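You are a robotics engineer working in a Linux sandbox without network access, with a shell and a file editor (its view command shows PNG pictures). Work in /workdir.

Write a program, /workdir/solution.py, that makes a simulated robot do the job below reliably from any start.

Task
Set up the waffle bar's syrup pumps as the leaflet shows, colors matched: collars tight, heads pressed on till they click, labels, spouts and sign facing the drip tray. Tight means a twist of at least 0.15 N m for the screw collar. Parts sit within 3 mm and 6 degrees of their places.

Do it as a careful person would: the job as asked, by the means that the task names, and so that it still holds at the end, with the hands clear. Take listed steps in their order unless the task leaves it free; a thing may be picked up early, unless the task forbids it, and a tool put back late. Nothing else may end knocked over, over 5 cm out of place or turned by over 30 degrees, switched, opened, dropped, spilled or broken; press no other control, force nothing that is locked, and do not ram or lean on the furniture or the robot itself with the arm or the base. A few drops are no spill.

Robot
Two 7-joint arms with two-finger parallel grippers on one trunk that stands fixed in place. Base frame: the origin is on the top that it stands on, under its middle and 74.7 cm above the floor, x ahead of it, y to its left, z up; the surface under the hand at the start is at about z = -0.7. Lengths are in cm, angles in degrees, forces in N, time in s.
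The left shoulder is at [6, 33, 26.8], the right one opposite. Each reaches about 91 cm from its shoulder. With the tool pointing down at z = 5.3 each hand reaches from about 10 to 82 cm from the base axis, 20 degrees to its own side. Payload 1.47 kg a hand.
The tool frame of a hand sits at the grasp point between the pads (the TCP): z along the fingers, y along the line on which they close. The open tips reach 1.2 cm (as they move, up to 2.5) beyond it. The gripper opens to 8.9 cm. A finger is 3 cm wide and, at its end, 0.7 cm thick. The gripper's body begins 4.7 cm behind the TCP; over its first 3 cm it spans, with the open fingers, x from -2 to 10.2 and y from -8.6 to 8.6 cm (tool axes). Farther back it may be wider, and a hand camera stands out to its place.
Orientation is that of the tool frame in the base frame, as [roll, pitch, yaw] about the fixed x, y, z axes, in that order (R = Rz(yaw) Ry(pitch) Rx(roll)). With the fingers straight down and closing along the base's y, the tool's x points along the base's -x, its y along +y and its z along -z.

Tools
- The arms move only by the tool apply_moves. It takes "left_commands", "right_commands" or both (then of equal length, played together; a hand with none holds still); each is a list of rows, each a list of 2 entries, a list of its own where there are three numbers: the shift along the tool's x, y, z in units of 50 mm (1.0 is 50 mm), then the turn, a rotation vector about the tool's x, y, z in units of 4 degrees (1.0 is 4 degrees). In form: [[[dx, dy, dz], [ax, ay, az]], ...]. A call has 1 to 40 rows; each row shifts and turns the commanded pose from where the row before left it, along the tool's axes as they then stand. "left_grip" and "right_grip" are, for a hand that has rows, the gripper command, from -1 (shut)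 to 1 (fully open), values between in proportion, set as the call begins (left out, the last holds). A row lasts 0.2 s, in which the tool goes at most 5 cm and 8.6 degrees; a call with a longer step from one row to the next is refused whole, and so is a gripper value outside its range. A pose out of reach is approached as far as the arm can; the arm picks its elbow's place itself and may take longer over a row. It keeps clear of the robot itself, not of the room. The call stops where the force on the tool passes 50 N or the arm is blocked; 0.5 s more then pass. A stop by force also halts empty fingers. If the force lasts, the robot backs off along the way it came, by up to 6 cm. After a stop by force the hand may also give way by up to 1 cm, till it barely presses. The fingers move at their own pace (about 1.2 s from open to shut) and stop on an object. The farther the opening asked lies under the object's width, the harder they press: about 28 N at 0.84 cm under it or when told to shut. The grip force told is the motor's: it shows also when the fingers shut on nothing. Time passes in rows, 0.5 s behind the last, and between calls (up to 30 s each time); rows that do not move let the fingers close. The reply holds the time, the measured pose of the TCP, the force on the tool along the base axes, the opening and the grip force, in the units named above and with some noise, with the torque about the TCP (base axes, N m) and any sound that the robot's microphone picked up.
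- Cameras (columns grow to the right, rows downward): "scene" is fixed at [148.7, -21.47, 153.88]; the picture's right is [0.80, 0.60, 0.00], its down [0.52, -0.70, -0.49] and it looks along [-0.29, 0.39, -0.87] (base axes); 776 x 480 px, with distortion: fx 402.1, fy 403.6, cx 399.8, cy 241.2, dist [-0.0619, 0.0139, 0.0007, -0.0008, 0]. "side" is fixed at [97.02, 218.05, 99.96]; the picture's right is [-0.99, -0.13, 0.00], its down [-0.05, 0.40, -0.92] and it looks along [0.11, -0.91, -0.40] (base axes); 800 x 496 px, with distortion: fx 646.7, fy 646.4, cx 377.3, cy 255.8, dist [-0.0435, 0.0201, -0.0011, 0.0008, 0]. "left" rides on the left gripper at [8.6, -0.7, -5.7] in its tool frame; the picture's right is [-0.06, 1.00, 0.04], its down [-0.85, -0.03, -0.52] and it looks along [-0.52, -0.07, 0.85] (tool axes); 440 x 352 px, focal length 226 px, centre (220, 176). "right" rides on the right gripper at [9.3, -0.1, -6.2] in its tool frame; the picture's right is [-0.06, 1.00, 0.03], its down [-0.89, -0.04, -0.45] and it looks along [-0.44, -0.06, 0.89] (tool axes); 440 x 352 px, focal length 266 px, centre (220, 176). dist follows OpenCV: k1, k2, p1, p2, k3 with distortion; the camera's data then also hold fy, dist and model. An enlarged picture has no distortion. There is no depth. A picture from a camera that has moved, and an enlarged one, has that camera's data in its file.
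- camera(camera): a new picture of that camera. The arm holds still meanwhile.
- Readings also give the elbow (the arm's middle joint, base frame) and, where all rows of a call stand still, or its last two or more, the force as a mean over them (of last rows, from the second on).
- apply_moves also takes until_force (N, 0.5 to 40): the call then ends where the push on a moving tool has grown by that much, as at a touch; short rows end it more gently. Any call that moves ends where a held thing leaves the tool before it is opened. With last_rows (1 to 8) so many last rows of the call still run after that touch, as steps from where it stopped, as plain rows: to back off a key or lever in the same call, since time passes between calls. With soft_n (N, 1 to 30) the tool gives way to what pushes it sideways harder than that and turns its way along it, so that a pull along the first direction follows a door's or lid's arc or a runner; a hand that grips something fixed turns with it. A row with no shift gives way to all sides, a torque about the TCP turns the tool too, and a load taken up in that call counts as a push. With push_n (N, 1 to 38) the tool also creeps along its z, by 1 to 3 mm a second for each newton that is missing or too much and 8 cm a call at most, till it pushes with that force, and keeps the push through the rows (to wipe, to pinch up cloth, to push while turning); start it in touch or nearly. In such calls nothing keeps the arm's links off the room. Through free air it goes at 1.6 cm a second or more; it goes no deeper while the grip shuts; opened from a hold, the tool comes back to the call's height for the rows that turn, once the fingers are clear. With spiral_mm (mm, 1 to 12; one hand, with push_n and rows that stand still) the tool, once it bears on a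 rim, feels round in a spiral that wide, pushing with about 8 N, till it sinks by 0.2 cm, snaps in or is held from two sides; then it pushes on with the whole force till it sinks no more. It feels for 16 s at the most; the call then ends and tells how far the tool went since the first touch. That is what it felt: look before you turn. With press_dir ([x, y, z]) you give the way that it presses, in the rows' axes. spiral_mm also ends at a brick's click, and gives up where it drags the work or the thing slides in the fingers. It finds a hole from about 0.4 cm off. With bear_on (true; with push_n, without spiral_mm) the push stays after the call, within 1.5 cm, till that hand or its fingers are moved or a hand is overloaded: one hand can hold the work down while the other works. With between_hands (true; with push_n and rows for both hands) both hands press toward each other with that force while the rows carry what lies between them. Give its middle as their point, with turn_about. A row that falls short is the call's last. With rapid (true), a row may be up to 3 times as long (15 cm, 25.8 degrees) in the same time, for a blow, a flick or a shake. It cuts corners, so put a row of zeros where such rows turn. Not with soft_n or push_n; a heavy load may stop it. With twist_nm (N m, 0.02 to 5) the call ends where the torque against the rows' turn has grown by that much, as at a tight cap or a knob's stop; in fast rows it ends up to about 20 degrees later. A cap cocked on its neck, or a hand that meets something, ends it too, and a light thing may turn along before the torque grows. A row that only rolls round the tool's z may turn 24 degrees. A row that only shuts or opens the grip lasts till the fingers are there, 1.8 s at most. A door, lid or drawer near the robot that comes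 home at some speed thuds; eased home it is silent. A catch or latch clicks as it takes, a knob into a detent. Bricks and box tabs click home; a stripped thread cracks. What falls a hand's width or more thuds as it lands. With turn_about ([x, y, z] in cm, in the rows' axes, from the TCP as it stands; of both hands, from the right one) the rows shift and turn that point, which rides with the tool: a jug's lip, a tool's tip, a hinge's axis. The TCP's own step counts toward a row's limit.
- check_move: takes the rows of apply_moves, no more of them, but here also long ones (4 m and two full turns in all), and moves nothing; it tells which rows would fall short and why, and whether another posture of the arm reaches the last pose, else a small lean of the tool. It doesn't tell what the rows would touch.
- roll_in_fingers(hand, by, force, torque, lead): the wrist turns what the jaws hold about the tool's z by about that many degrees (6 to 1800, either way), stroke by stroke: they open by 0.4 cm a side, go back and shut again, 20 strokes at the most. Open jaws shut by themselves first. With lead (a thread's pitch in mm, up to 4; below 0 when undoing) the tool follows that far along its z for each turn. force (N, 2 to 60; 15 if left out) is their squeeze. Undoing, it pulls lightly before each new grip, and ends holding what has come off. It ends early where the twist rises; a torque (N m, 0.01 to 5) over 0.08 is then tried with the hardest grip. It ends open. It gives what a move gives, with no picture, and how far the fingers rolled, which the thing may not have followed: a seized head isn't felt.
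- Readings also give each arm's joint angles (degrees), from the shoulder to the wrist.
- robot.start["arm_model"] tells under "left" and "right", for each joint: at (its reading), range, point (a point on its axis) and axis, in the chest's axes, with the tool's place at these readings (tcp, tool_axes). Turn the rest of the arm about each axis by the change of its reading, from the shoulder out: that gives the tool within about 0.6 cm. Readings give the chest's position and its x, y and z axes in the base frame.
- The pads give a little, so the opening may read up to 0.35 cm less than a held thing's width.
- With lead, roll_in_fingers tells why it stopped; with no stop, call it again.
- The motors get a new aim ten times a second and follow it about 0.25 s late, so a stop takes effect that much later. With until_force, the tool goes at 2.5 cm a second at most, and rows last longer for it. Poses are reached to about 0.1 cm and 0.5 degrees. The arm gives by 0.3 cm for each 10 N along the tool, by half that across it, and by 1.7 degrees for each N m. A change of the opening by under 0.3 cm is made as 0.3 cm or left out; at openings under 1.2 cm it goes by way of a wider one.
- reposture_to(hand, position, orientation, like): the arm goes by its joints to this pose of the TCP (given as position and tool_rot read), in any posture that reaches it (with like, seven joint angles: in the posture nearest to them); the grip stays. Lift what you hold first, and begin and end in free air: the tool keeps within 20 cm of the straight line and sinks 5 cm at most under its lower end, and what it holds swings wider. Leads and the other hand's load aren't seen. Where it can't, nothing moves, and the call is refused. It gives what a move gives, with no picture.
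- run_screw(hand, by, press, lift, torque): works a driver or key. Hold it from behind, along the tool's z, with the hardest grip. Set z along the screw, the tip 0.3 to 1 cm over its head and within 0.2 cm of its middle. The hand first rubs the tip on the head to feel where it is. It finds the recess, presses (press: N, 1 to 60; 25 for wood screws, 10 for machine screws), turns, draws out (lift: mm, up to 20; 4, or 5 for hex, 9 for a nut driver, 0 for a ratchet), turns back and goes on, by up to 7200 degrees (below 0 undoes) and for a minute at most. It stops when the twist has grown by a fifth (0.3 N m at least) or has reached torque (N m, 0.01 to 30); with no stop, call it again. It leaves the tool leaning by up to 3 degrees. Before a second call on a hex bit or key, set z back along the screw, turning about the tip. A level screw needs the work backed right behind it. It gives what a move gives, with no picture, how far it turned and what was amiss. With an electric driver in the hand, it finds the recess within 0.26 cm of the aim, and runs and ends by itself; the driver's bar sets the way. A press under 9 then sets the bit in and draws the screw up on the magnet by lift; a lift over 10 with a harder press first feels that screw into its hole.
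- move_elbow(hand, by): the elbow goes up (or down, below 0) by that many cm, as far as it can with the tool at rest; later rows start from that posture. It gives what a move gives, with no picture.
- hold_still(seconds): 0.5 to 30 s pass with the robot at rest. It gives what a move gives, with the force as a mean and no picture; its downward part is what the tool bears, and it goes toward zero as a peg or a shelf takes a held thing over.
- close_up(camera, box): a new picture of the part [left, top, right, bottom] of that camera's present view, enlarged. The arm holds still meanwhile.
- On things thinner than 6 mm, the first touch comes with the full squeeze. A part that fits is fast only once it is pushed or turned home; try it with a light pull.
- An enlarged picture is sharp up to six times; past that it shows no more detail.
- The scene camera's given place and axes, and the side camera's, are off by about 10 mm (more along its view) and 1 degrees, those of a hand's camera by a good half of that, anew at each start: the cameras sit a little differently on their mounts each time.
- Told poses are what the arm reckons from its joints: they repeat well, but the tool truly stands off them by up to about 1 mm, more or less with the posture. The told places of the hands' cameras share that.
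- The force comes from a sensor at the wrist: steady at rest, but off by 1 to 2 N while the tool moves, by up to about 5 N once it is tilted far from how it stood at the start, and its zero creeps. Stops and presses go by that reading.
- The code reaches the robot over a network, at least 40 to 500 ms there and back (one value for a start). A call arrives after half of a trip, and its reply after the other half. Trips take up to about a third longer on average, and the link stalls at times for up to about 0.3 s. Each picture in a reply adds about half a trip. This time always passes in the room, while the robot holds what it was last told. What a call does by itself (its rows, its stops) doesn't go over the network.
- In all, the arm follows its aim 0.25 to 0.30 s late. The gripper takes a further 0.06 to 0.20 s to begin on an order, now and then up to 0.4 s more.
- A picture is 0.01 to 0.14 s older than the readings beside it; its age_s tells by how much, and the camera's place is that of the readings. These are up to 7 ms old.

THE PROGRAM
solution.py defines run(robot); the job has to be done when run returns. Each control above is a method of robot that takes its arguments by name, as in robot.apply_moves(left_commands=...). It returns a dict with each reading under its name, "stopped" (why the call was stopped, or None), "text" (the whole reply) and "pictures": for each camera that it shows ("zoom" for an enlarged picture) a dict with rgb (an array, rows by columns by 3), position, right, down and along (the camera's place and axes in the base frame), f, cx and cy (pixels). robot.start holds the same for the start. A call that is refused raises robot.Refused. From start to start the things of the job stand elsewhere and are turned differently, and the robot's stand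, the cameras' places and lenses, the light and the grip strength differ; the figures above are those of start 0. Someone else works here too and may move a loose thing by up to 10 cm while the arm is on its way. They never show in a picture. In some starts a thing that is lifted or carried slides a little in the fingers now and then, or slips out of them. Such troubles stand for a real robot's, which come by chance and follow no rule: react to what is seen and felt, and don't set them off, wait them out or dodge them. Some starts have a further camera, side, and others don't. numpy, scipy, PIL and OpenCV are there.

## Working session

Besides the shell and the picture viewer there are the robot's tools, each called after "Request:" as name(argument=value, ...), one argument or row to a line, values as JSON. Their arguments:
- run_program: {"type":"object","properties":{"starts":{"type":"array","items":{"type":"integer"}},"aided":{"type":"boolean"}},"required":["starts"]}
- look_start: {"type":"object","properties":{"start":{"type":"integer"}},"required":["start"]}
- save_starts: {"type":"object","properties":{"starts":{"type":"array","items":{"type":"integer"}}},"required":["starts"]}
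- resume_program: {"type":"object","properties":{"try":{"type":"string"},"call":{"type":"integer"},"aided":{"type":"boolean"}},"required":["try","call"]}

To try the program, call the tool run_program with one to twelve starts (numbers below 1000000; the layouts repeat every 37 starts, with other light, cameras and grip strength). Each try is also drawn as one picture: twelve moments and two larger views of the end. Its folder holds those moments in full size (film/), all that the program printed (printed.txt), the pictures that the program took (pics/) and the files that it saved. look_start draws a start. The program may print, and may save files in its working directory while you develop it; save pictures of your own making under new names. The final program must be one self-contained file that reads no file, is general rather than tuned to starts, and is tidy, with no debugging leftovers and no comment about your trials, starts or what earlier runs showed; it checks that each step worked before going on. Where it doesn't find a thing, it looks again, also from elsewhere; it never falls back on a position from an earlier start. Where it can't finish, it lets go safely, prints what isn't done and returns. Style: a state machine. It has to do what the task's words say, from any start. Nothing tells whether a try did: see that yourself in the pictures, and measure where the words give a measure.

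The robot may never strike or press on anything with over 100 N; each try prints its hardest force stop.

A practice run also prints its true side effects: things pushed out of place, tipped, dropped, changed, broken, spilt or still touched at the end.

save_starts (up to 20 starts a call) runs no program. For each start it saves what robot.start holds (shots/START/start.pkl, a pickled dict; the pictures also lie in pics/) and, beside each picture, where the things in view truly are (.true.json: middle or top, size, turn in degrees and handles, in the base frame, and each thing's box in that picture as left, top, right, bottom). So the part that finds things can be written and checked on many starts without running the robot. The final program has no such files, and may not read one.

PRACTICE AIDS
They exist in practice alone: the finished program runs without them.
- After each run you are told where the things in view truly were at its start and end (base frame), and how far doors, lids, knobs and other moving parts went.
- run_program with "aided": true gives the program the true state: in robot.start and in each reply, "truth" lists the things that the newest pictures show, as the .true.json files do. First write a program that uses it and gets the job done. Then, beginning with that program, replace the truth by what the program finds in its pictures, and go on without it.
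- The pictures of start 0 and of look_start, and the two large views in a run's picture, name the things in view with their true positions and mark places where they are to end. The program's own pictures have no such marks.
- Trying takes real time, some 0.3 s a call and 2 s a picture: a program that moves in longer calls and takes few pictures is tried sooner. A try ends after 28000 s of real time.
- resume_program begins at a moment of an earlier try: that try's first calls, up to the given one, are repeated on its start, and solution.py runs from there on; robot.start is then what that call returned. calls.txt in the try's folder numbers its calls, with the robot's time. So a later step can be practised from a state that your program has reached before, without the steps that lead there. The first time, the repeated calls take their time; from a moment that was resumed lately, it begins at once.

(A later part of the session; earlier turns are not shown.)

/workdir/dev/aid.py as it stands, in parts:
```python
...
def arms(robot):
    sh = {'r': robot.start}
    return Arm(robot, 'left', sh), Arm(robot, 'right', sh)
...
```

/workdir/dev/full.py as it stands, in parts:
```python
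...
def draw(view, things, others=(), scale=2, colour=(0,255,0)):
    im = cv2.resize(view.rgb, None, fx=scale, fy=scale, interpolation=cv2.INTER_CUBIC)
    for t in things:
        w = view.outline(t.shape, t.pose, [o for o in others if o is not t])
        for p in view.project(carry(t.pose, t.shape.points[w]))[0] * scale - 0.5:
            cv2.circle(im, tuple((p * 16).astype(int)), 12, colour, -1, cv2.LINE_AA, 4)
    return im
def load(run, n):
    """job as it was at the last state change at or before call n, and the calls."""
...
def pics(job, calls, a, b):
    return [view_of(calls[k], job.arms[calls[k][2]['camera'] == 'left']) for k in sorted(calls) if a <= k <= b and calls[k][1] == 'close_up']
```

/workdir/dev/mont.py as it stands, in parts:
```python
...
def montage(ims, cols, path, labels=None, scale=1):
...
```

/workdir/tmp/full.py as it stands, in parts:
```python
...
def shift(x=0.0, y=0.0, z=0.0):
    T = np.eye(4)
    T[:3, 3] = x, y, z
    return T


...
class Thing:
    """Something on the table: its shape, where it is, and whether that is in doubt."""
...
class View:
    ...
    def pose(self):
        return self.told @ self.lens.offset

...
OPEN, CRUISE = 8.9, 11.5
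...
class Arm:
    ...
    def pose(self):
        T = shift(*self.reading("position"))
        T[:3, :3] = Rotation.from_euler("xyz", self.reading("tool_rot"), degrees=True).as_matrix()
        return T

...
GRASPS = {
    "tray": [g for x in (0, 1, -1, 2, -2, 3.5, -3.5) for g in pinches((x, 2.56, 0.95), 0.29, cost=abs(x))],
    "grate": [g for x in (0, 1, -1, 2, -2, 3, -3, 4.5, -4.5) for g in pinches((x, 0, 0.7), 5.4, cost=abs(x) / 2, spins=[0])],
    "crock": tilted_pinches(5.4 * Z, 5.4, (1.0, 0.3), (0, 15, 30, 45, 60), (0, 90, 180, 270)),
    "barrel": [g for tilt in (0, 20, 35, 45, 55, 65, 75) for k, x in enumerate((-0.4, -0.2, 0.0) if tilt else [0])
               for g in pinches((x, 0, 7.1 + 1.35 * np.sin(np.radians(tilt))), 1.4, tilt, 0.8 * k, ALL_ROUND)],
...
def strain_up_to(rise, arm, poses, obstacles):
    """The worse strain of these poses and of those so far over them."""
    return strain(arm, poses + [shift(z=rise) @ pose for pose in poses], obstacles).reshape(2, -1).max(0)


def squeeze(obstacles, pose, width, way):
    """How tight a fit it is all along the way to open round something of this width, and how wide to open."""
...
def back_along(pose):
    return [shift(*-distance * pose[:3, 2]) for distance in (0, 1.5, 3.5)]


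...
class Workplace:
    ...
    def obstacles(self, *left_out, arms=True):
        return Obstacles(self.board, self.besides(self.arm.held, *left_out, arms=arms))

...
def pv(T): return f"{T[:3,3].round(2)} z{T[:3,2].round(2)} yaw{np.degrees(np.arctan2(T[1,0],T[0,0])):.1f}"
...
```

```bash
cd /workdir && export OMP_NUM_THREADS=1 && t(){ awk -v a=$2 -v b=$3 '$1>=a && $1<=b' runs/$1/trace.txt | grep -v '\.pic' | cut -c1-200; echo; }; t 023_start118 223 229; t 023_start115 320 323;  t 023_start115 333 336; t 023_start112 338 357 | grep -v '   \.'; cat > dev/t_x.py <<'E'
from dev.full import *
ims=[]; lab=[]
for r,n,ns in (('023_start112',679,(680,684)),('023_start112',333,(334,339,351)),('023_start112',57,(58,))):
    job,calls,st=load(r,n); a=job.arm
    for k in ns:
        v=pics(job,calls,k,k)[0]; ims.append(draw(v,[Thing('h',a.held.shape,v.fingers.pose@a.hold)],scale=1)); lab.append(k)
job,calls,st=load('023_start113',482); part=job.place.part
for v in job.views[:2]: ims.append(draw(v,job.things,job.things,scale=1)); lab.append(v.n)
montage(ims,4,'tmp/m.png',lab,1)
ob=job.obstacles(part,arms=False); arm=job.arms[1]
G=GRASPS['collar']; tools=[part.pose@g.pose for g in G]; S=strain_up_to(CRUISE,arm,tools,ob)
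for g,T,s in zip(G,tools,S):
    sq=squeeze(ob,T,g.width,back_along(T)); sq2=squeeze(ob,T,g.width,back_along(T)+[shift(z=2),shift(z=5)])
    if sq[0]<np.inf: print(pv(T),round(s,1),np.round(sq,1),np.round(sq2,1))
E
python -m dev.t_x | head -20
```

```text
 223  hold  0.39 (0.36, 0.54) vs grasp [ 0.07  0.   -0.15] [0. 0. 0.] ERR[0.02 0.05 0.09] tilt 96.6/97 yaw 130.0
 224    .l apply 5  [41.39, 52.02, 14.66] [179.7, 21.7, 39.5] F [0.3, -0.1, -0.5] w 1.4 
 225    REFUSED reposture_to {} [41.  -2.1 25. ] [  14.   16.    3.  115.   69.   90. -133.] it found no way there; nothing moved
 226    .l repos 0  [41.04, -2.09, 30.05] [179.2, -75.1, -120.7] F [0.2, 0.1, -0.1] w 1.4 
 227    .l apply 19 {'until_force': 10} [41.03, -2.07, 20.99] [179.1, -75.1, -120.5] F [0.3, 0.0, -0.2] w 1.4 
 229  hold  0.36 (0.39, 0.05) vs grasp [ 0.07  0.   -0.15] [0. 0. 0.] ERR[-0.02  0.11  0.07] tilt 0.3/0 yaw -32.0

 320  hold  0.19 (0.4, 0.1) vs grasp [-0.06  0.    0.05] [0. 0. 0.] ERR[-0.07  0.01 -0.07] tilt 81.2/81 yaw 78.0
 321    .l apply 5  [29.58, 29.42, 14.94] [-152.3, 4.5, 164.5] F [-1.7, -0.1, -1.3] w 1.41 
 322    REFUSED reposture_to {} [44.5 10.7 24.9] [  -2.   12.    2.  121.   64.   95. -137.] it found no way there; nothing moved
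 323    .l apply 3  [29.59, 29.37, 19.11] [-152.3, 4.5, 164.5] F [-1.5, -0.1, -1.3] w 1.41 

 333  hold  0.18 (0.37, 0.12) vs grasp [-0.06  0.    0.05] [0. 0. 0.] ERR[ 0.09 -0.    0.04] tilt 94.9/95 yaw -88.0
 334    .l repos 0  [44.51, 10.74, 24.9] [-179.2, -75.0, -111.9] F [-3.3, 1.0, 0.1] w 1.41 
 335    .l apply 9 {'until_force': 10} [44.49, 10.7, 20.9] [-179.3, -74.9, -111.8] F [-3.2, 0.9, 0.0] w 1.41 
 336    caddy 1 share 0.79 [0.07 0.09] 0.1 stray 0.13 ERR[ 0.18  0.15 -0.08] tilt 0.0/0 yaw 84.0

 338    caddy 1 share 0.76 [-0.05 -0.03] 0.1 stray 0.10 ERR[ 0.08  0.01 -0.12] tilt 0.0/0 yaw 84.0
 339  hold  0.31 (0.36, 0.01) vs grasp [-0.88 -0.03 -0.1 ] [ 0.   9.8 -0.7] ERR[ 0.34  0.22 -0.25] tilt 0.0/9 yaw 128.0
 340 == insert [blue pump's barrel] left 991s
 341    !l apply 40 {'until_force': 4} [38.83, -5.85, 19.75] [-179.1, -55.2, 37.7] F [0.4, 0.7, 1.0] w 1.41 {'stopped': 'TOUCH'}
 341  above 6.37
 342    !l apply 4 {'push_n': 10, 'spiral_mm': 4, 'press_dir': [-0.82, 0.01, 0.57]} [38.88, -5.91, 19.61] [180.0, -55.7, 38.7] F [3.4, 1.4, 7.4] w 1.41 {'the left tool went since the first touch': [0.
 342  above 6.24
 342 TROUBLE the part does not go in
 342 == recover [blue pump's barrel] left 1028s
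 350  search caddy  [1.45, 0.33, 0.3, 0.25] [39.74 -5.2  -0.2 ] z[0. 0. 1.] yaw84.0  1.1s
 350    caddy 3 share 0.54 [ 0. -0.] 0.0 stray 0.00 
 350    caddy 3 share 0.31 [-0.45  0.07] 5.1 stray 2.30 
 350    caddy 3 share 0.13 [ 0.09 -0.17] 0.6 stray 0.31 
 350    caddy 3 share 0.13 [-0.02 -0.13] 0.1 stray 0.18 
 350 == carry_over [blue pump's barrel] left 1051s
 351  hold  0.03 (0.41, 0.14) vs grasp [-0.88 -0.03 -0.1 ] [ 0.   9.8 -0.7] ERR[ 0.43 -0.01 -0.16] tilt 67.3/75 yaw -104.0
 354    caddy 1 share 0.72 [-0.09 -0.06] 0.1 stray 0.14 ERR[ 0.04  0.08 -0.12] tilt 0.0/0 yaw 84.0
 355  hold SLID 0.07 (0.46, 0.54) vs grasp [-0.33 -0.01 -0.2 ] [ 0.   9.1 -0.3] ERR[0.06 0.13 0.13] tilt 0.7/3 yaw 137.0
 357    REFUSED reposture_to {} [40.6 -3.9 25. ] [  22.   12.    3.  111.   55.   80. -123.] it found no way there; nothing moved
```

View /workdir/tmp/m.png

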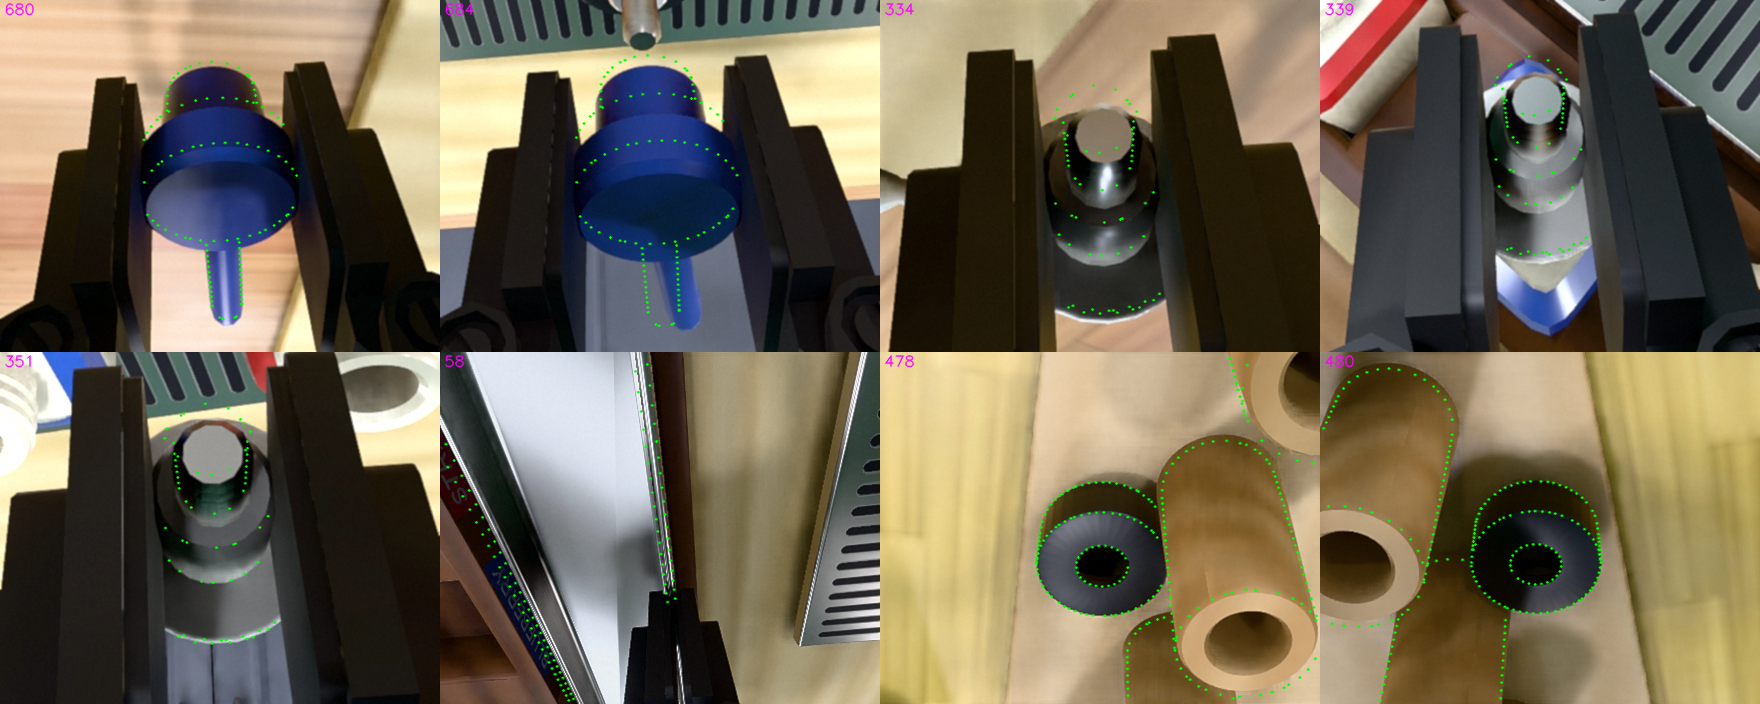

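```bash
cd /workdir && wc -l src/*.py dev/*.py && cat mk.sh
```

```text
    86 src/p1_base.py
   151 src/p2_shapes.py
    55 src/p3_arm.py
   184 src/p4_sight.py
   150 src/p5_find.py
   172 src/p6_move.py
   162 src/p7_plan.py
   598 src/p8_job.py
    94 dev/aid.py
    51 dev/ba0.py
    75 dev/core.py
    13 dev/data.py
    31 dev/e1.py
    37 dev/e2.py
    49 dev/e3.py
    23 dev/e4.py
    38 dev/e5.py
    22 dev/e6.py
    16 dev/e7.py
    17 dev/e8.py
    30 dev/exp.py
   105 dev/fake.py
    29 dev/full.py
    68 dev/lib0.py
    11 dev/mont.py
    20 dev/ortho.py
    10 dev/show.py
    20 dev/sum.py
    14 dev/t_aff.py
    18 dev/t_cal.py
    12 dev/t_close.py
    25 dev/t_col.py
    21 dev/t_col2.py
    37 dev/t_find.py
    26 dev/t_fing.py
     9 dev/t_fix.py
    22 dev/t_lab.py
     5 dev/t_leaf.py
    11 dev/t_or.py
    17 dev/t_parts.py
    26 dev/t_slide.py
    24 dev/t_sur.py
    23 dev/t_tray.py
    45 dev/t_tune.py
    14 dev/t_x.py
    75 dev/tmp_survey.py
     8 dev/truth.py
     8 dev/v.py
   145 dev/wrap.py
  2902 total
#!/bin/bash
# mk.sh final | dev ['("run",call[,"state"])'] [extra.py]
cd /workdir
if [ "$1" = final ]; then cat src/p*.py > solution.py
else (cat src/p*.py; echo; echo "RESUME = ${2:-None}"; cat dev/wrap.py $3) > solution.py; fi
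python -m py_compile solution.py && wc -l solution.py
```

```bash
cd /workdir && cat src/p1_base.py src/p2_shapes.py src/p3_arm.py
```

```text
"""Set up the waffle bar's syrup pumps.

Lengths are in cm, angles in degrees, forces in N; a pose is a 4 x 4 matrix in the base frame.
"""
import contextlib
import functools
import itertools

import cv2
import numpy as np
from scipy.spatial import ConvexHull, cKDTree
from scipy.spatial.transform import Rotation

X, Y, Z = np.eye(3)


class Trouble(Exception):
    """A step did not work out."""


class NoWay(Trouble):
    """An arm can't get to a pose."""


# ------------------------------------------------------------------ poses

def unit(v):
    return v / np.maximum(np.linalg.norm(v, axis=-1, keepdims=True), 1e-9)


def shift(x=0.0, y=0.0, z=0.0):
    T = np.eye(4)
    T[:3, 3] = x, y, z
    return T


def turn(vector):
    """The pose turned by a rotation vector in degrees."""
    T = np.eye(4)
    T[:3, :3] = cv2.Rodrigues(np.radians(np.asarray(vector, float)))[0]
    return T


def frame(origin, x, z):
    """The pose with this origin and z axis whose x axis lies nearest to x."""
    T = shift(*origin)
    z = unit(np.asarray(z, float))
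    y = unit(np.cross(z, x))
    T[:3, :3] = np.column_stack([np.cross(y, z), y, z])
    return T


def placed(T, origin):
    """T's orientation at another origin."""
    T = T.copy()
    T[:3, 3] = origin
    return T


def inverse(T):
    return placed(placed(T, 0).T, -T[:3, 3] @ T[:3, :3])


def carry(T, points):
    return points @ T[:3, :3].T + T[:3, 3]


def turn_between(A, B):
    """The rotation vector from A to B in A's axes."""
    return Rotation.from_matrix(A[:3, :3].T @ B[:3, :3]).as_rotvec(degrees=True)


def gap(A, B):
    """Distance and angle between two poses."""
    return np.linalg.norm(A[:3, 3] - B[:3, 3]), np.linalg.norm(turn_between(A, B))


def angle(a, b):
    return np.degrees(np.arccos(np.clip(np.sum(unit(a) * unit(b), axis=-1), -1, 1)))


def blend(A, B, share):
    return placed(A @ turn(turn_between(A, B) * share), A[:3, 3] + (B[:3, 3] - A[:3, 3]) * share)


DOWN = frame((0, 0, 0), -X, -Z)


# ------------------------------------------------------------------ shapes

def box(x, y, z):
    return np.array(list(itertools.product(x, y, z)), float)


def lathe(*rings, sides=24):
    """The corners of a round body; each ring is a radius and a height."""
    a = np.arange(sides) * 2 * np.pi / sides
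    return np.vstack([np.column_stack([r * np.cos(a), r * np.sin(a), np.full(sides, z)]) for r, z in rings])


def loop(x, y, z, rounding=0.0):
    """A level rectangle with these half sides and its corners rounded."""
    a = np.radians([0, 30, 60, 90] if rounding else [0])
    quarter = np.column_stack([x - rounding + rounding * np.cos(a), y - rounding + rounding * np.sin(a)])
    flat = np.vstack([quarter, quarter[::-1] * [-1, 1], -quarter, quarter[::-1] * [1, -1]])
    return np.column_stack([flat, np.full(len(flat), z)])


def rod(start, end, radius):
    start, end = np.array(start, float), np.array(end, float)
    return carry(frame(start, X, end - start), lathe((radius, 0), (radius, np.linalg.norm(end - start)), sides=12))


def dots(starts, ends, grain):
    """Evenly spread points on line segments, and the segment of each."""
    reached = np.concatenate([[0], np.cumsum(np.linalg.norm(ends - starts, axis=1))])
    at = np.interp(np.arange(grain / 2, reached[-1], grain), reached, np.arange(len(reached)))
    which = at.astype(int)
    return starts[which] + (at - which)[:, None] * (ends - starts)[which], which


class Shape:
    """A union of convex solids, each given as (paint, corners), and closed lines drawn on them."""

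    def __init__(self, solids, lines=(), grain=0.25):
        planes, edges, skin, paints = [], [], [], []
        for paint, corners in solids:
            hull = ConvexHull(corners)
            planes.append(np.unique(hull.equations.round(6), axis=0))
            normals = hull.equations[:, :3]
            for i, k in itertools.product(range(len(normals)), range(3)):
                j = hull.neighbors[i, k]
                if i < j and paint != "vague" and normals[i] @ normals[j] < 0.9999:
                    edges.append([*corners[np.delete(hull.simplices[i], k)], normals[i], normals[j]])
            skin.append(self.cover(corners[hull.simplices], 1.3 * grain))
            paints += [paint] * len(skin[-1])
        for line in lines:
            edges += [[a, b, Z, -Z] for a, b in zip(line, np.roll(line, 1, axis=0))]
        edges = np.array(edges)
        self.planes = np.vstack(planes)
        self.firsts = np.cumsum([0] + [len(p) for p in planes[:-1]])
        self.solids = [corners for _, corners in solids]
        self.corners = np.vstack(self.solids)
        self.middle = (self.corners.min(0) + self.corners.max(0)) / 2
        self.radius = np.linalg.norm(self.corners - self.middle, axis=1).max()
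        self.points, which = dots(edges[:, 0], edges[:, 1], grain)
        self.tangents, self.faces = unit(edges[which, 1] - edges[which, 0]), edges[which, 2:]
        self.sharp = angle(self.faces[:, 0], self.faces[:, 1]) > 35
        outer = self.distance(np.vstack(skin)) > -0.01
        self.skin, self.paints = np.vstack(skin)[outer], np.array(paints)[outer]

    @staticmethod
    def cover(triangles, grain):
        """Points about a grain apart on these triangles."""
        area = np.linalg.norm(np.cross(triangles[:, 1] - triangles[:, 0], triangles[:, 2] - triangles[:, 0]), axis=1)
        chance = np.random.default_rng(0)
        which = chance.choice(len(area), int(4 * area.sum() / grain ** 2) + 20, p=area / area.sum())
        points = np.einsum("nk,nkd->nd", chance.dirichlet([0.6] * 3, len(which)), triangles[which])
        points = np.vstack([triangles.reshape(-1, 3), points])
        return points[np.unique(np.floor(points / grain), axis=0, return_index=True)[1]]

    def distance(self, points):
        """How far outside these points are, at least."""
        heights = self.planes[:, :3] @ points.T + self.planes[:, 3:]
        return np.maximum.reduceat(heights, self.firsts).min(0)

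    def stray(self, A, B):
        """How far its corners get apart between two poses."""
        return np.linalg.norm(carry(A, self.corners) - carry(B, self.corners), axis=1).max()

    def hides(self, points, eye, margin):
        """Which points the shape, grown by the margin, hides from the eye."""
        near = self.planes[:, :3] @ points.T + self.planes[:, 3:] - margin
        far = (self.planes[:, :3] @ eye + self.planes[:, 3] - margin)[:, None]
        crossing = near / (near - far + 1e-12)
        enter = np.maximum.reduceat(np.where(near > 0, np.where(far > 0, 2, crossing), 0), self.firsts)
        leave = np.minimum.reduceat(np.where((near < 0) & (far > 0), crossing, 1), self.firsts)
        return (enter < leave).any(0)


def reach_of_tips(width):
    """How far the fingertips stand beyond the TCP at this opening."""
    return np.sqrt(5.2 ** 2 - (width / 2 - 1) ** 2) - 2.8


@functools.lru_cache(maxsize=None)
def gripper(width, whole):
    """The fingers at this opening, in the tool frame; if whole, with the body and its camera."""
    tip, y = reach_of_tips(width), width / 2 + 0.06
    out, back = (np.interp(width, [0, 2, 4, 8.9], v) for v in ([5.1, 6.05, 6.85, 8.5], [-3.9, -4.3, -4.9, -6.9]))
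    solids = [("black", np.vstack([box((-1.5, 1.5), (y, y + 0.7), (tip - 3.9, tip - 0.15)),
                                   box((-1.35, 1.35), (y, y + 0.7), [tip])])),
              ("black", box((-0.8, 0.8), (y + 0.6, y + 1.27), (tip - 3.9, tip - 0.85))),
              ("vague", box((-1.4, 1.4), (y + 0.1, y + 1.6), (tip - 5.2, tip - 3.9))),
              ("vague", np.vstack([box((-0.7, 0.7), (y + 0.3, y + 1.7), [tip - 4.3]),
                                   box((-0.7, 0.7), [out], (back, back - 1)), box((-0.7, 0.7), (1, 5), [-9])]))]
    solids += [(paint, corners * [1, -1, 1]) for paint, corners in solids]
    if whole:
        solids += [("vague", np.vstack([box((-2.6, 2.6), (-5, 5), [-4.7]), box((-3.9, 3.9), (-5, 5), (-14, -20))])),
                   ("vague", box((6.9, 11.3), (-2.3, 2.3), (-10.3, -5.9))),
                   ("vague", np.vstack([box((7, 9), (-1, 1), [-8]), box((2, 4.5), (-1, 1), [-13])])),
                   ("vague", box((-5.8, -3), (-2.5, 2.5), (-12, -8.2)))]
    return Shape(solids, grain=1.0 if whole else 0.3)


def hand(width, whole=True):
    return gripper(round(max(float(width), 0.0), 1), whole)


COLOURS = ("red", "orange", "blue")
POCKETS, SLOT, RECESS, STAND = (-8.5, 0.0, 8.5), (16.75, 0.0), (0.0, -7.92), (-31.5, 0.55, 0.4)
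TUBES = [(x, 0.45, 0) for x in (24.5, 31.0, 37.5)]

CADDY = Shape([("brown", box((-13, 20.5), (-4, 4), (0, 3.8))), ("brown", box((-13, 13), (-11.7, -3.9), (0, 1.38)))],
              [loop(2.82, 2.82, 3.8) + [x, 0, 0] for x in POCKETS]
              + [loop(2.9, 0.5, 3.8) + [*SLOT, 0], loop(12.15, 2.83, 1.38) + [*RECESS, 0]], grain=0.6)
BOARD = Shape([("wood", box((-38, 44), (-28, 6), (-0.8, 0)))], grain=1.0)
HOLDERS = Shape([("wood", lathe((1.65, 0), (1.65, 6.55)) + tube) for tube in TUBES]
                + [("wood", box((-35.4, -27.6), (-0.9, 2.0), (0, 1.65)))], grain=0.3)
PEDESTAL = Shape([("vague", lathe((7, -27), (7, 2), sides=12))], [loop(1, 1, 0)], grain=1.5)
LEAFLET = Shape([("white", np.vstack([box((-21, 21), (-9.65, 9.65), (0, 0.57)), box((-21, 21), (5.3, 6.3), [26.5])]))], grain=1.0)

TRAY = Shape([("vague", np.vstack([loop(12, 2.69, z, 0.46) for z in (0, 1.74)]))],
             [loop(12, 2.69, 1.75, 0.46), loop(11.73, 2.42, 1.78, 0.2)], grain=0.4)
GRATE = Shape([("vague", box((-12, 12), (-2.7, 2.7), (0.6, 1.34))), ("vague", box((-11.6, 11.6), (-2.3, 2.3), (0, 0.6)))],
              [loop(11.98, 2.66, 1.35)] + [loop(0.2, 1.7, 1.35, 0.19) + [x, 0, 0] for x in np.linspace(-11.05, 11.05, 23)], grain=0.4)
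SIGN = Shape([("wood", box((-2.8, 2.8), (-0.4, 0.4), (0, 10)))], grain=0.3)
CROCK = Shape([("cream", np.vstack([loop(2.68, 2.68, z, 0.6) for z in (0, 6.6)])),
               ("colour", np.vstack([loop(2.68, 2.68, 6.6, 0.6), loop(2.68, 2.68, 6.75, 0.6), loop(1.98, 1.98, 7.42, 0.6)])),
               ("cream", lathe((1.4, 7.42), (1.4, 9)))], [lathe((0.84, 9))], grain=0.3)
BARREL = Shape([("white", lathe((0.3, 0), (0.3, 2.75), sides=12)), ("white", lathe((0.3, 2.75), (0.8, 3.6), (0.8, 6.6))),
                ("white", lathe((1.35, 6.6), (1.35, 6.88))), ("white", lathe((0.7, 6.88), (0.7, 8.75))),
                ("steel", lathe((0.36, 8.75), (0.36, 10.2), sides=12))], grain=0.2)
COLLAR = Shape([("black", lathe((1.87, 0), (1.87, 1.56)))], [lathe((0.74, 1.56)), lathe((1.45, 0))], grain=0.2)
HEAD = Shape([("colour", lathe((0.9, 0), (0.9, 1.45))), ("colour", lathe((1.37, 1.45), (1.37, 2.45))),
              ("colour", rod((0, -1.2, 1.96), (0, -4.65, 1.96), 0.33)), ("colour", rod((0, -4.5, 1.96), (0, -5.1, 1.22), 0.32))],
             grain=0.2)


# ------------------------------------------------------------------ arms

SPINE, LINK_RADIUS = [1, 3, 5, 6], 6.0


class Chain:
    """An arm's kinematics, for many postures at once."""

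    def __init__(self, model, chest, chest_axes):
        axes = np.array(chest_axes)
        self.zero = np.array(model["at"])
        self.limits = np.array(model["range"])
        self.points = np.array(chest) + np.array(model["point"]) @ axes
        self.axes = unit(np.array(model["axis"]) @ axes)
        tool = np.array(model["tool_axes"]) @ axes
        self.tool = frame(np.array(chest) + np.array(model["tcp"]) @ axes, tool[0], tool[2])

    def forward(self, joints):
        """Tool poses, and a point on each joint's axis with its direction."""
        R, p = np.tile(np.eye(3), (len(joints), 1, 1)), np.zeros((len(joints), 3))
        points, axes = [], []
        for k in range(7):
            points.append(R @ self.points[k] + p)
            axes.append(R @ self.axes[k])
            R = R @ Rotation.from_rotvec(np.outer(joints[:, k] - self.zero[k], self.axes[k]), degrees=True).as_matrix()
            p = points[-1] - R @ self.points[k]
        T = np.tile(np.eye(4), (len(joints), 1, 1))
        T[:, :3, :3], T[:, :3, 3] = R, p
        return T @ self.tool, np.stack(points, 1), np.stack(axes, 1)

    def solve(self, goals):
        """Elbow-up postures for these tool poses, which of them get there, and points along their links."""
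        goals = np.array(goals)
        out = goals[:, :3, 3] - 24.7 * goals[:, :3, 2] - self.points[0]
        rest = np.tile([0.0, 5, 0, 100, 0, 80, 0], (len(goals), 1))
        rest[:, 0] = np.degrees(np.arctan2(out[:, 1], out[:, 0])) * self.axes[0, 2]
        joints = rest.copy()
        T, _, axes = self.forward(joints)
        seen = np.einsum("nji,nj->ni", T[:, :3, :3], goals[:, :3, 0])
        joints[:, 6] = np.degrees(np.arctan2(seen[:, 1], seen[:, 0])) * np.sum(axes[:, 6] * T[:, :3, 2], 1)
        for step in range(30):
            T, points, axes = self.forward(joints)
            twist = Rotation.from_matrix(goals[:, :3, :3] @ T[:, :3, :3].transpose(0, 2, 1)).as_rotvec()
            miss = np.hstack([goals[:, :3, 3] - T[:, :3, 3], 25 * twist])
            J = np.concatenate([np.cross(axes, T[:, None, :3, 3] - points), 25 * axes], 2)
            pull = np.radians(rest - joints) * np.array([0.2, 0, 0.2, 0, 0.1, 0, 0]) * (step < 20)
            wanted = miss - np.einsum("nkd,nk->nd", J, pull)
            move = pull + (J @ np.linalg.solve(J.transpose(0, 2, 1) @ J + 4 * np.eye(6), wanted[..., None]))[..., 0]
            joints += np.degrees(move / np.maximum(1, np.abs(move).max(1, keepdims=True) / 0.35))
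            joints[:, :6] = np.clip(joints[:, :6], self.limits[:6, 0] + 6, self.limits[:6, 1] - 6)
            joints[:, 3] = np.maximum(joints[:, 3], 36)
        joints[:, 6] = (joints[:, 6] + 180) % 360 - 180
        return joints, np.linalg.norm(miss, axis=1) < 0.15, points[:, SPINE]
```

```bash
cd /workdir && cat src/p4_sight.py
```

```text
# ------------------------------------------------------------------ pictures

class Thing:
    """Something on the table: its shape, where it is, and whether that is in doubt."""

    def __init__(self, name, shape, pose, colour=None, doubtful=False):
        self.name, self.shape, self.pose, self.colour, self.doubtful = name, shape, pose, colour, doubtful

    @property
    def middle(self):
        return carry(self.pose, self.shape.middle)


class Lens:
    """How a hand camera truly sits against its told place, and its colour cast."""

    def __init__(self):
        self.reset()

    def reset(self):
        self.offset, self.cast = np.eye(4), np.zeros(3, np.float32)


def ramp(value, none, full):
    return np.clip((value - none) / (full - none), 0, 1)


def paint_match(paint, logs):
    """How well colours, as logarithms, go with a paint."""
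    warm, yellow, light = logs[..., 0] - logs[..., 1], logs[..., 1] - logs[..., 2], logs.mean(-1) - 5.24
    blue = ramp(yellow, -0.1, -0.28) * ramp(warm, 0.3, 0.1)
    red = ramp(warm - yellow, 0.15, 0.4) * ramp(warm, 0.1, 0.3)
    grey = ramp(yellow, 0.24, 0.13) * ramp(warm, 0.18, 0.1) * (1 - blue)
    return {"red": red, "blue": blue, "steel": grey,
            "orange": ramp(warm + yellow, 0.55, 1.0) * ramp(warm, 0.12, 0.26) * (1 - red),
            "white": grey * ramp(light, -0.3, 0.0), "paper": grey * ramp(light, -0.5, -0.25),
            "black": grey * ramp(light, -0.25, -0.55),
            "oak": ramp(warm, 0.14, 0.24) * ramp(yellow, 0.25, 0.35),
            "brown": ramp(warm, 0.1, 0.2) * ramp(light, -0.1, -0.3) * ramp(yellow, 0.5, 0.35) * (1 - red)}[paint]


def sample(image, pixels):
    """An image's values at these places, given as rows of pixels."""
    flat = np.clip(pixels.reshape(-1, 2) - 0.5, -5, 5000).astype(np.float32)
    padded = np.resize(flat, (len(flat) // 1000 + 1, 1000, 2))
    values = cv2.remap(image, padded, None, cv2.INTER_LINEAR)
    return values.reshape(-1, *image.shape[2:])[:len(flat)].reshape(*pixels.shape[:-1], *image.shape[2:])


def in_sight(points, eye, things, margin):
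    """Which points none of the things, grown by the margin, hides from the eye."""
    seen, rays = np.ones(len(points), bool), points - eye
    for thing in things:
        to_thing = thing.middle - eye
        share = np.clip(rays @ to_thing / np.sum(rays * rays, -1), 0, 1)
        close = seen & (np.linalg.norm(rays * share[:, None] - to_thing, axis=1) < thing.shape.radius + 1)
        if close.any():
            back = inverse(thing.pose)
            seen[close] = ~thing.shape.hides(carry(back, points[close]), carry(back, eye), margin)
    return seen


class View:
    """A hand camera's picture and where it was taken from."""

    def __init__(self, picture, lens, mount, width):
        self.rgb, self.lens = np.ascontiguousarray(picture["rgb"]), lens
        self.told = frame(picture["position"], picture["right"], picture["along"])
        self.focus, self.centre = picture["f"], np.array([picture["cx"], picture["cy"]])
        self.fingers = Thing("fingers", hand(width, whole=False), self.told @ inverse(mount))
        self.logs = np.log(cv2.GaussianBlur(self.rgb.astype(np.float32), (0, 0), 0.9) + 25)
        tones = self.logs @ np.float32([[0.25, 1, 0], [0.25, -1, 0.8], [0.25, 0, -0.8]])
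        self.slopes = [cv2.Sobel(tones, cv2.CV_32F, *order, scale=1 / 8) for order in ((1, 0), (0, 1))]

    @property
    def pose(self):
        return self.told @ self.lens.offset

    def project(self, points):
        """Pixels and depths of these points."""
        seen = carry(inverse(self.pose), points)
        return self.centre + self.focus * seen[..., :2] / np.maximum(seen[..., 2:], 0.1), seen[..., 2]

    def frames(self, points, border=3):
        pixels, depth = self.project(points)
        return (depth > 1) & (pixels > border).all(-1) & (pixels < np.array(self.rgb.shape[1::-1]) - border).all(-1)

    def shows(self, points, things, margin=0.15):
        """Which points are in the picture and not behind the fingers or one of the things."""
        seen = self.frames(points)
        seen[seen] = in_sight(points[seen], self.pose[:3, 3], [self.fingers, *things], margin)
        return seen

    def colours(self, points):
        return sample(self.logs, self.project(points)[0]) - self.lens.cast

    def contrast(self, paint, size, things):
        """A picture of where a paint stands out in patches under so many cm wide, beside one of what the things leave free."""
        free = np.ones(self.logs.shape[:2], np.float32)
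        for thing in [self.fingers, *things]:
            for corners in thing.shape.solids:
                pixels, depth = self.project(carry(thing.pose, corners))
                if (depth > 1).sum() > 2:
                    cv2.fillConvexPoly(free, cv2.convexHull(pixels[depth > 1].astype(np.int32)), 0)
        free = cv2.erode(free, np.ones((5, 5)))
        match = paint_match(paint, self.logs - self.lens.cast) * free
        span = int(size * self.focus / self.pose[2, 3]) + 1
        around = cv2.blur(match, (2 * span,) * 2) / (cv2.blur(free, (2 * span,) * 2) + 0.01)
        broad = cv2.morphologyEx(match, cv2.MORPH_OPEN, np.ones((span | 1,) * 2))
        return np.dstack([(match - np.maximum(around, broad)) * free, free])

    def outline(self, shape, pose, things):
        """Which of a shape's edge points this view should show."""
        eye = carry(inverse(pose), self.pose[:3, 3])
        facing = np.einsum("nkd,nd->nk", shape.faces, eye - shape.points) > 0
        which = np.flatnonzero(np.where(shape.sharp, facing.any(1), facing[:, 0] != facing[:, 1]))
        points = carry(pose, shape.points[which])
        which = which[self.frames(points) if shape is self.fingers.shape else self.shows(points, things)]
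        return which[~shape.hides(shape.points[which], eye, -0.01)]

    def edges(self, points, tangents, reach):
        """Looks across the projected edges for edges in the picture, as far as the reach in cm.

        Gives for each point the directions in which a shift moves it across by a cm, as seen at its depth,
        and the places and strengths of the edges found.
        """
        pixels, depth = self.project(points)
        along = unit(self.project(points + 0.01 * tangents)[0] - pixels)
        across, scale = along[:, ::-1] * [1, -1], depth / self.focus
        count = int(np.clip(reach / scale.min(), 3, 40))
        steps = np.arange(-count - 1, count + 2)
        right, down = (sample(slope, pixels[:, None] + steps[:, None] * across[:, None]) for slope in self.slopes)
        steep, askew = (np.linalg.norm(right * way[:, :1, None] + down * way[:, 1:, None], axis=2) for way in (across, along))
        before, here, after = steep[:, :-2], steep[:, 1:-1], steep[:, 2:]
        peak = (here > before) & (here >= after)
        places = steps[1:-1] + peak * 0.5 * (before - after) / np.minimum(before - 2 * here + after, -1e-9)
        clear = np.maximum(here - 2 * askew[:, 1:-1], 0) ** 2
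        ways = np.column_stack([across, -np.sum(across * (pixels - self.centre), 1) / self.focus]) @ self.pose[:3, :3].T
        return ways, places * scale[:, None], peak * clear / (clear + 0.02 ** 2), scale


def nudge(step):
    return shift(*step[:3]) @ turn(np.degrees(step[3:]))


def fit(shape, pose, views, things=(), reach=0.8, slack=(1, 1, 1, 15, 15, 15), axes=np.eye(4), lenses=()):
    """Moves a shape until its edges lie on edges of the views; gives its pose and the share of edges that do.

    The slack is how far it may be off along and about the axes. The lenses given are adjusted with it.
    """
    doubt = np.concatenate([slack[:3], np.radians(slack[3:])] + [[1, 1, 1, 0.03, 0.03, 0.03]] * len(lenses))
    total, share = np.zeros(len(doubt)), 0.0
    for blur in np.geomspace(reach / 2, 0.03, 4):
        pivot = placed(axes, carry(pose, shape.middle))
        found = []
        for view in views:
            for seen, at in [(shape, pose)] + [(view.fingers.shape, view.fingers.pose)] * bool(lenses):
                which = view.outline(seen, at, things)
                if len(which) > 5:
                    points = carry(at, seen.points[which])
                    ways, *edges = view.edges(points, seen.tangents[which] @ at[:3, :3].T, 2.5 * blur)
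                    moved, looked = (np.hstack([ways @ about[:3, :3], np.cross(points - about[:3, 3], ways) @ about[:3, :3]])
                                     for about in (pivot, view.pose))
                    found.append((np.hstack([moved * (seen is shape)] + [-looked * (lens is view.lens) for lens in lenses]), *edges))
        if not found:
            return pose, 0.0
        step = np.zeros(len(doubt))
        for sharpen in np.geomspace(1, 0.5, 6):
            normal, pull, hits = np.diag(doubt ** -2), -total * doubt ** -2, []
            for J, places, strengths, scale in found:
                spread = np.maximum(blur * sharpen, 0.9 * scale)
                votes = strengths * np.exp(-0.5 * ((places - (J @ step)[:, None]) / spread[:, None]) ** 2)
                weights = 0.2 / (votes.sum(1) + 0.15) / (spread ** 2 + 0.05 ** 2)
                normal = normal + J.T @ (J * (weights * votes.sum(1))[:, None])
                pull = pull + J.T @ (weights * np.sum(votes * places, 1))
                hits.append(votes.max(1))
            step = np.linalg.solve(normal, pull)
        total += step
        pose, share = pivot @ nudge(step[:6]) @ inverse(pivot) @ pose, np.concatenate(hits).mean()
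        for k, lens in enumerate(lenses, 1):
            lens.offset = lens.offset @ nudge(step[6 * k:6 * k + 6])
    return pose, share
```

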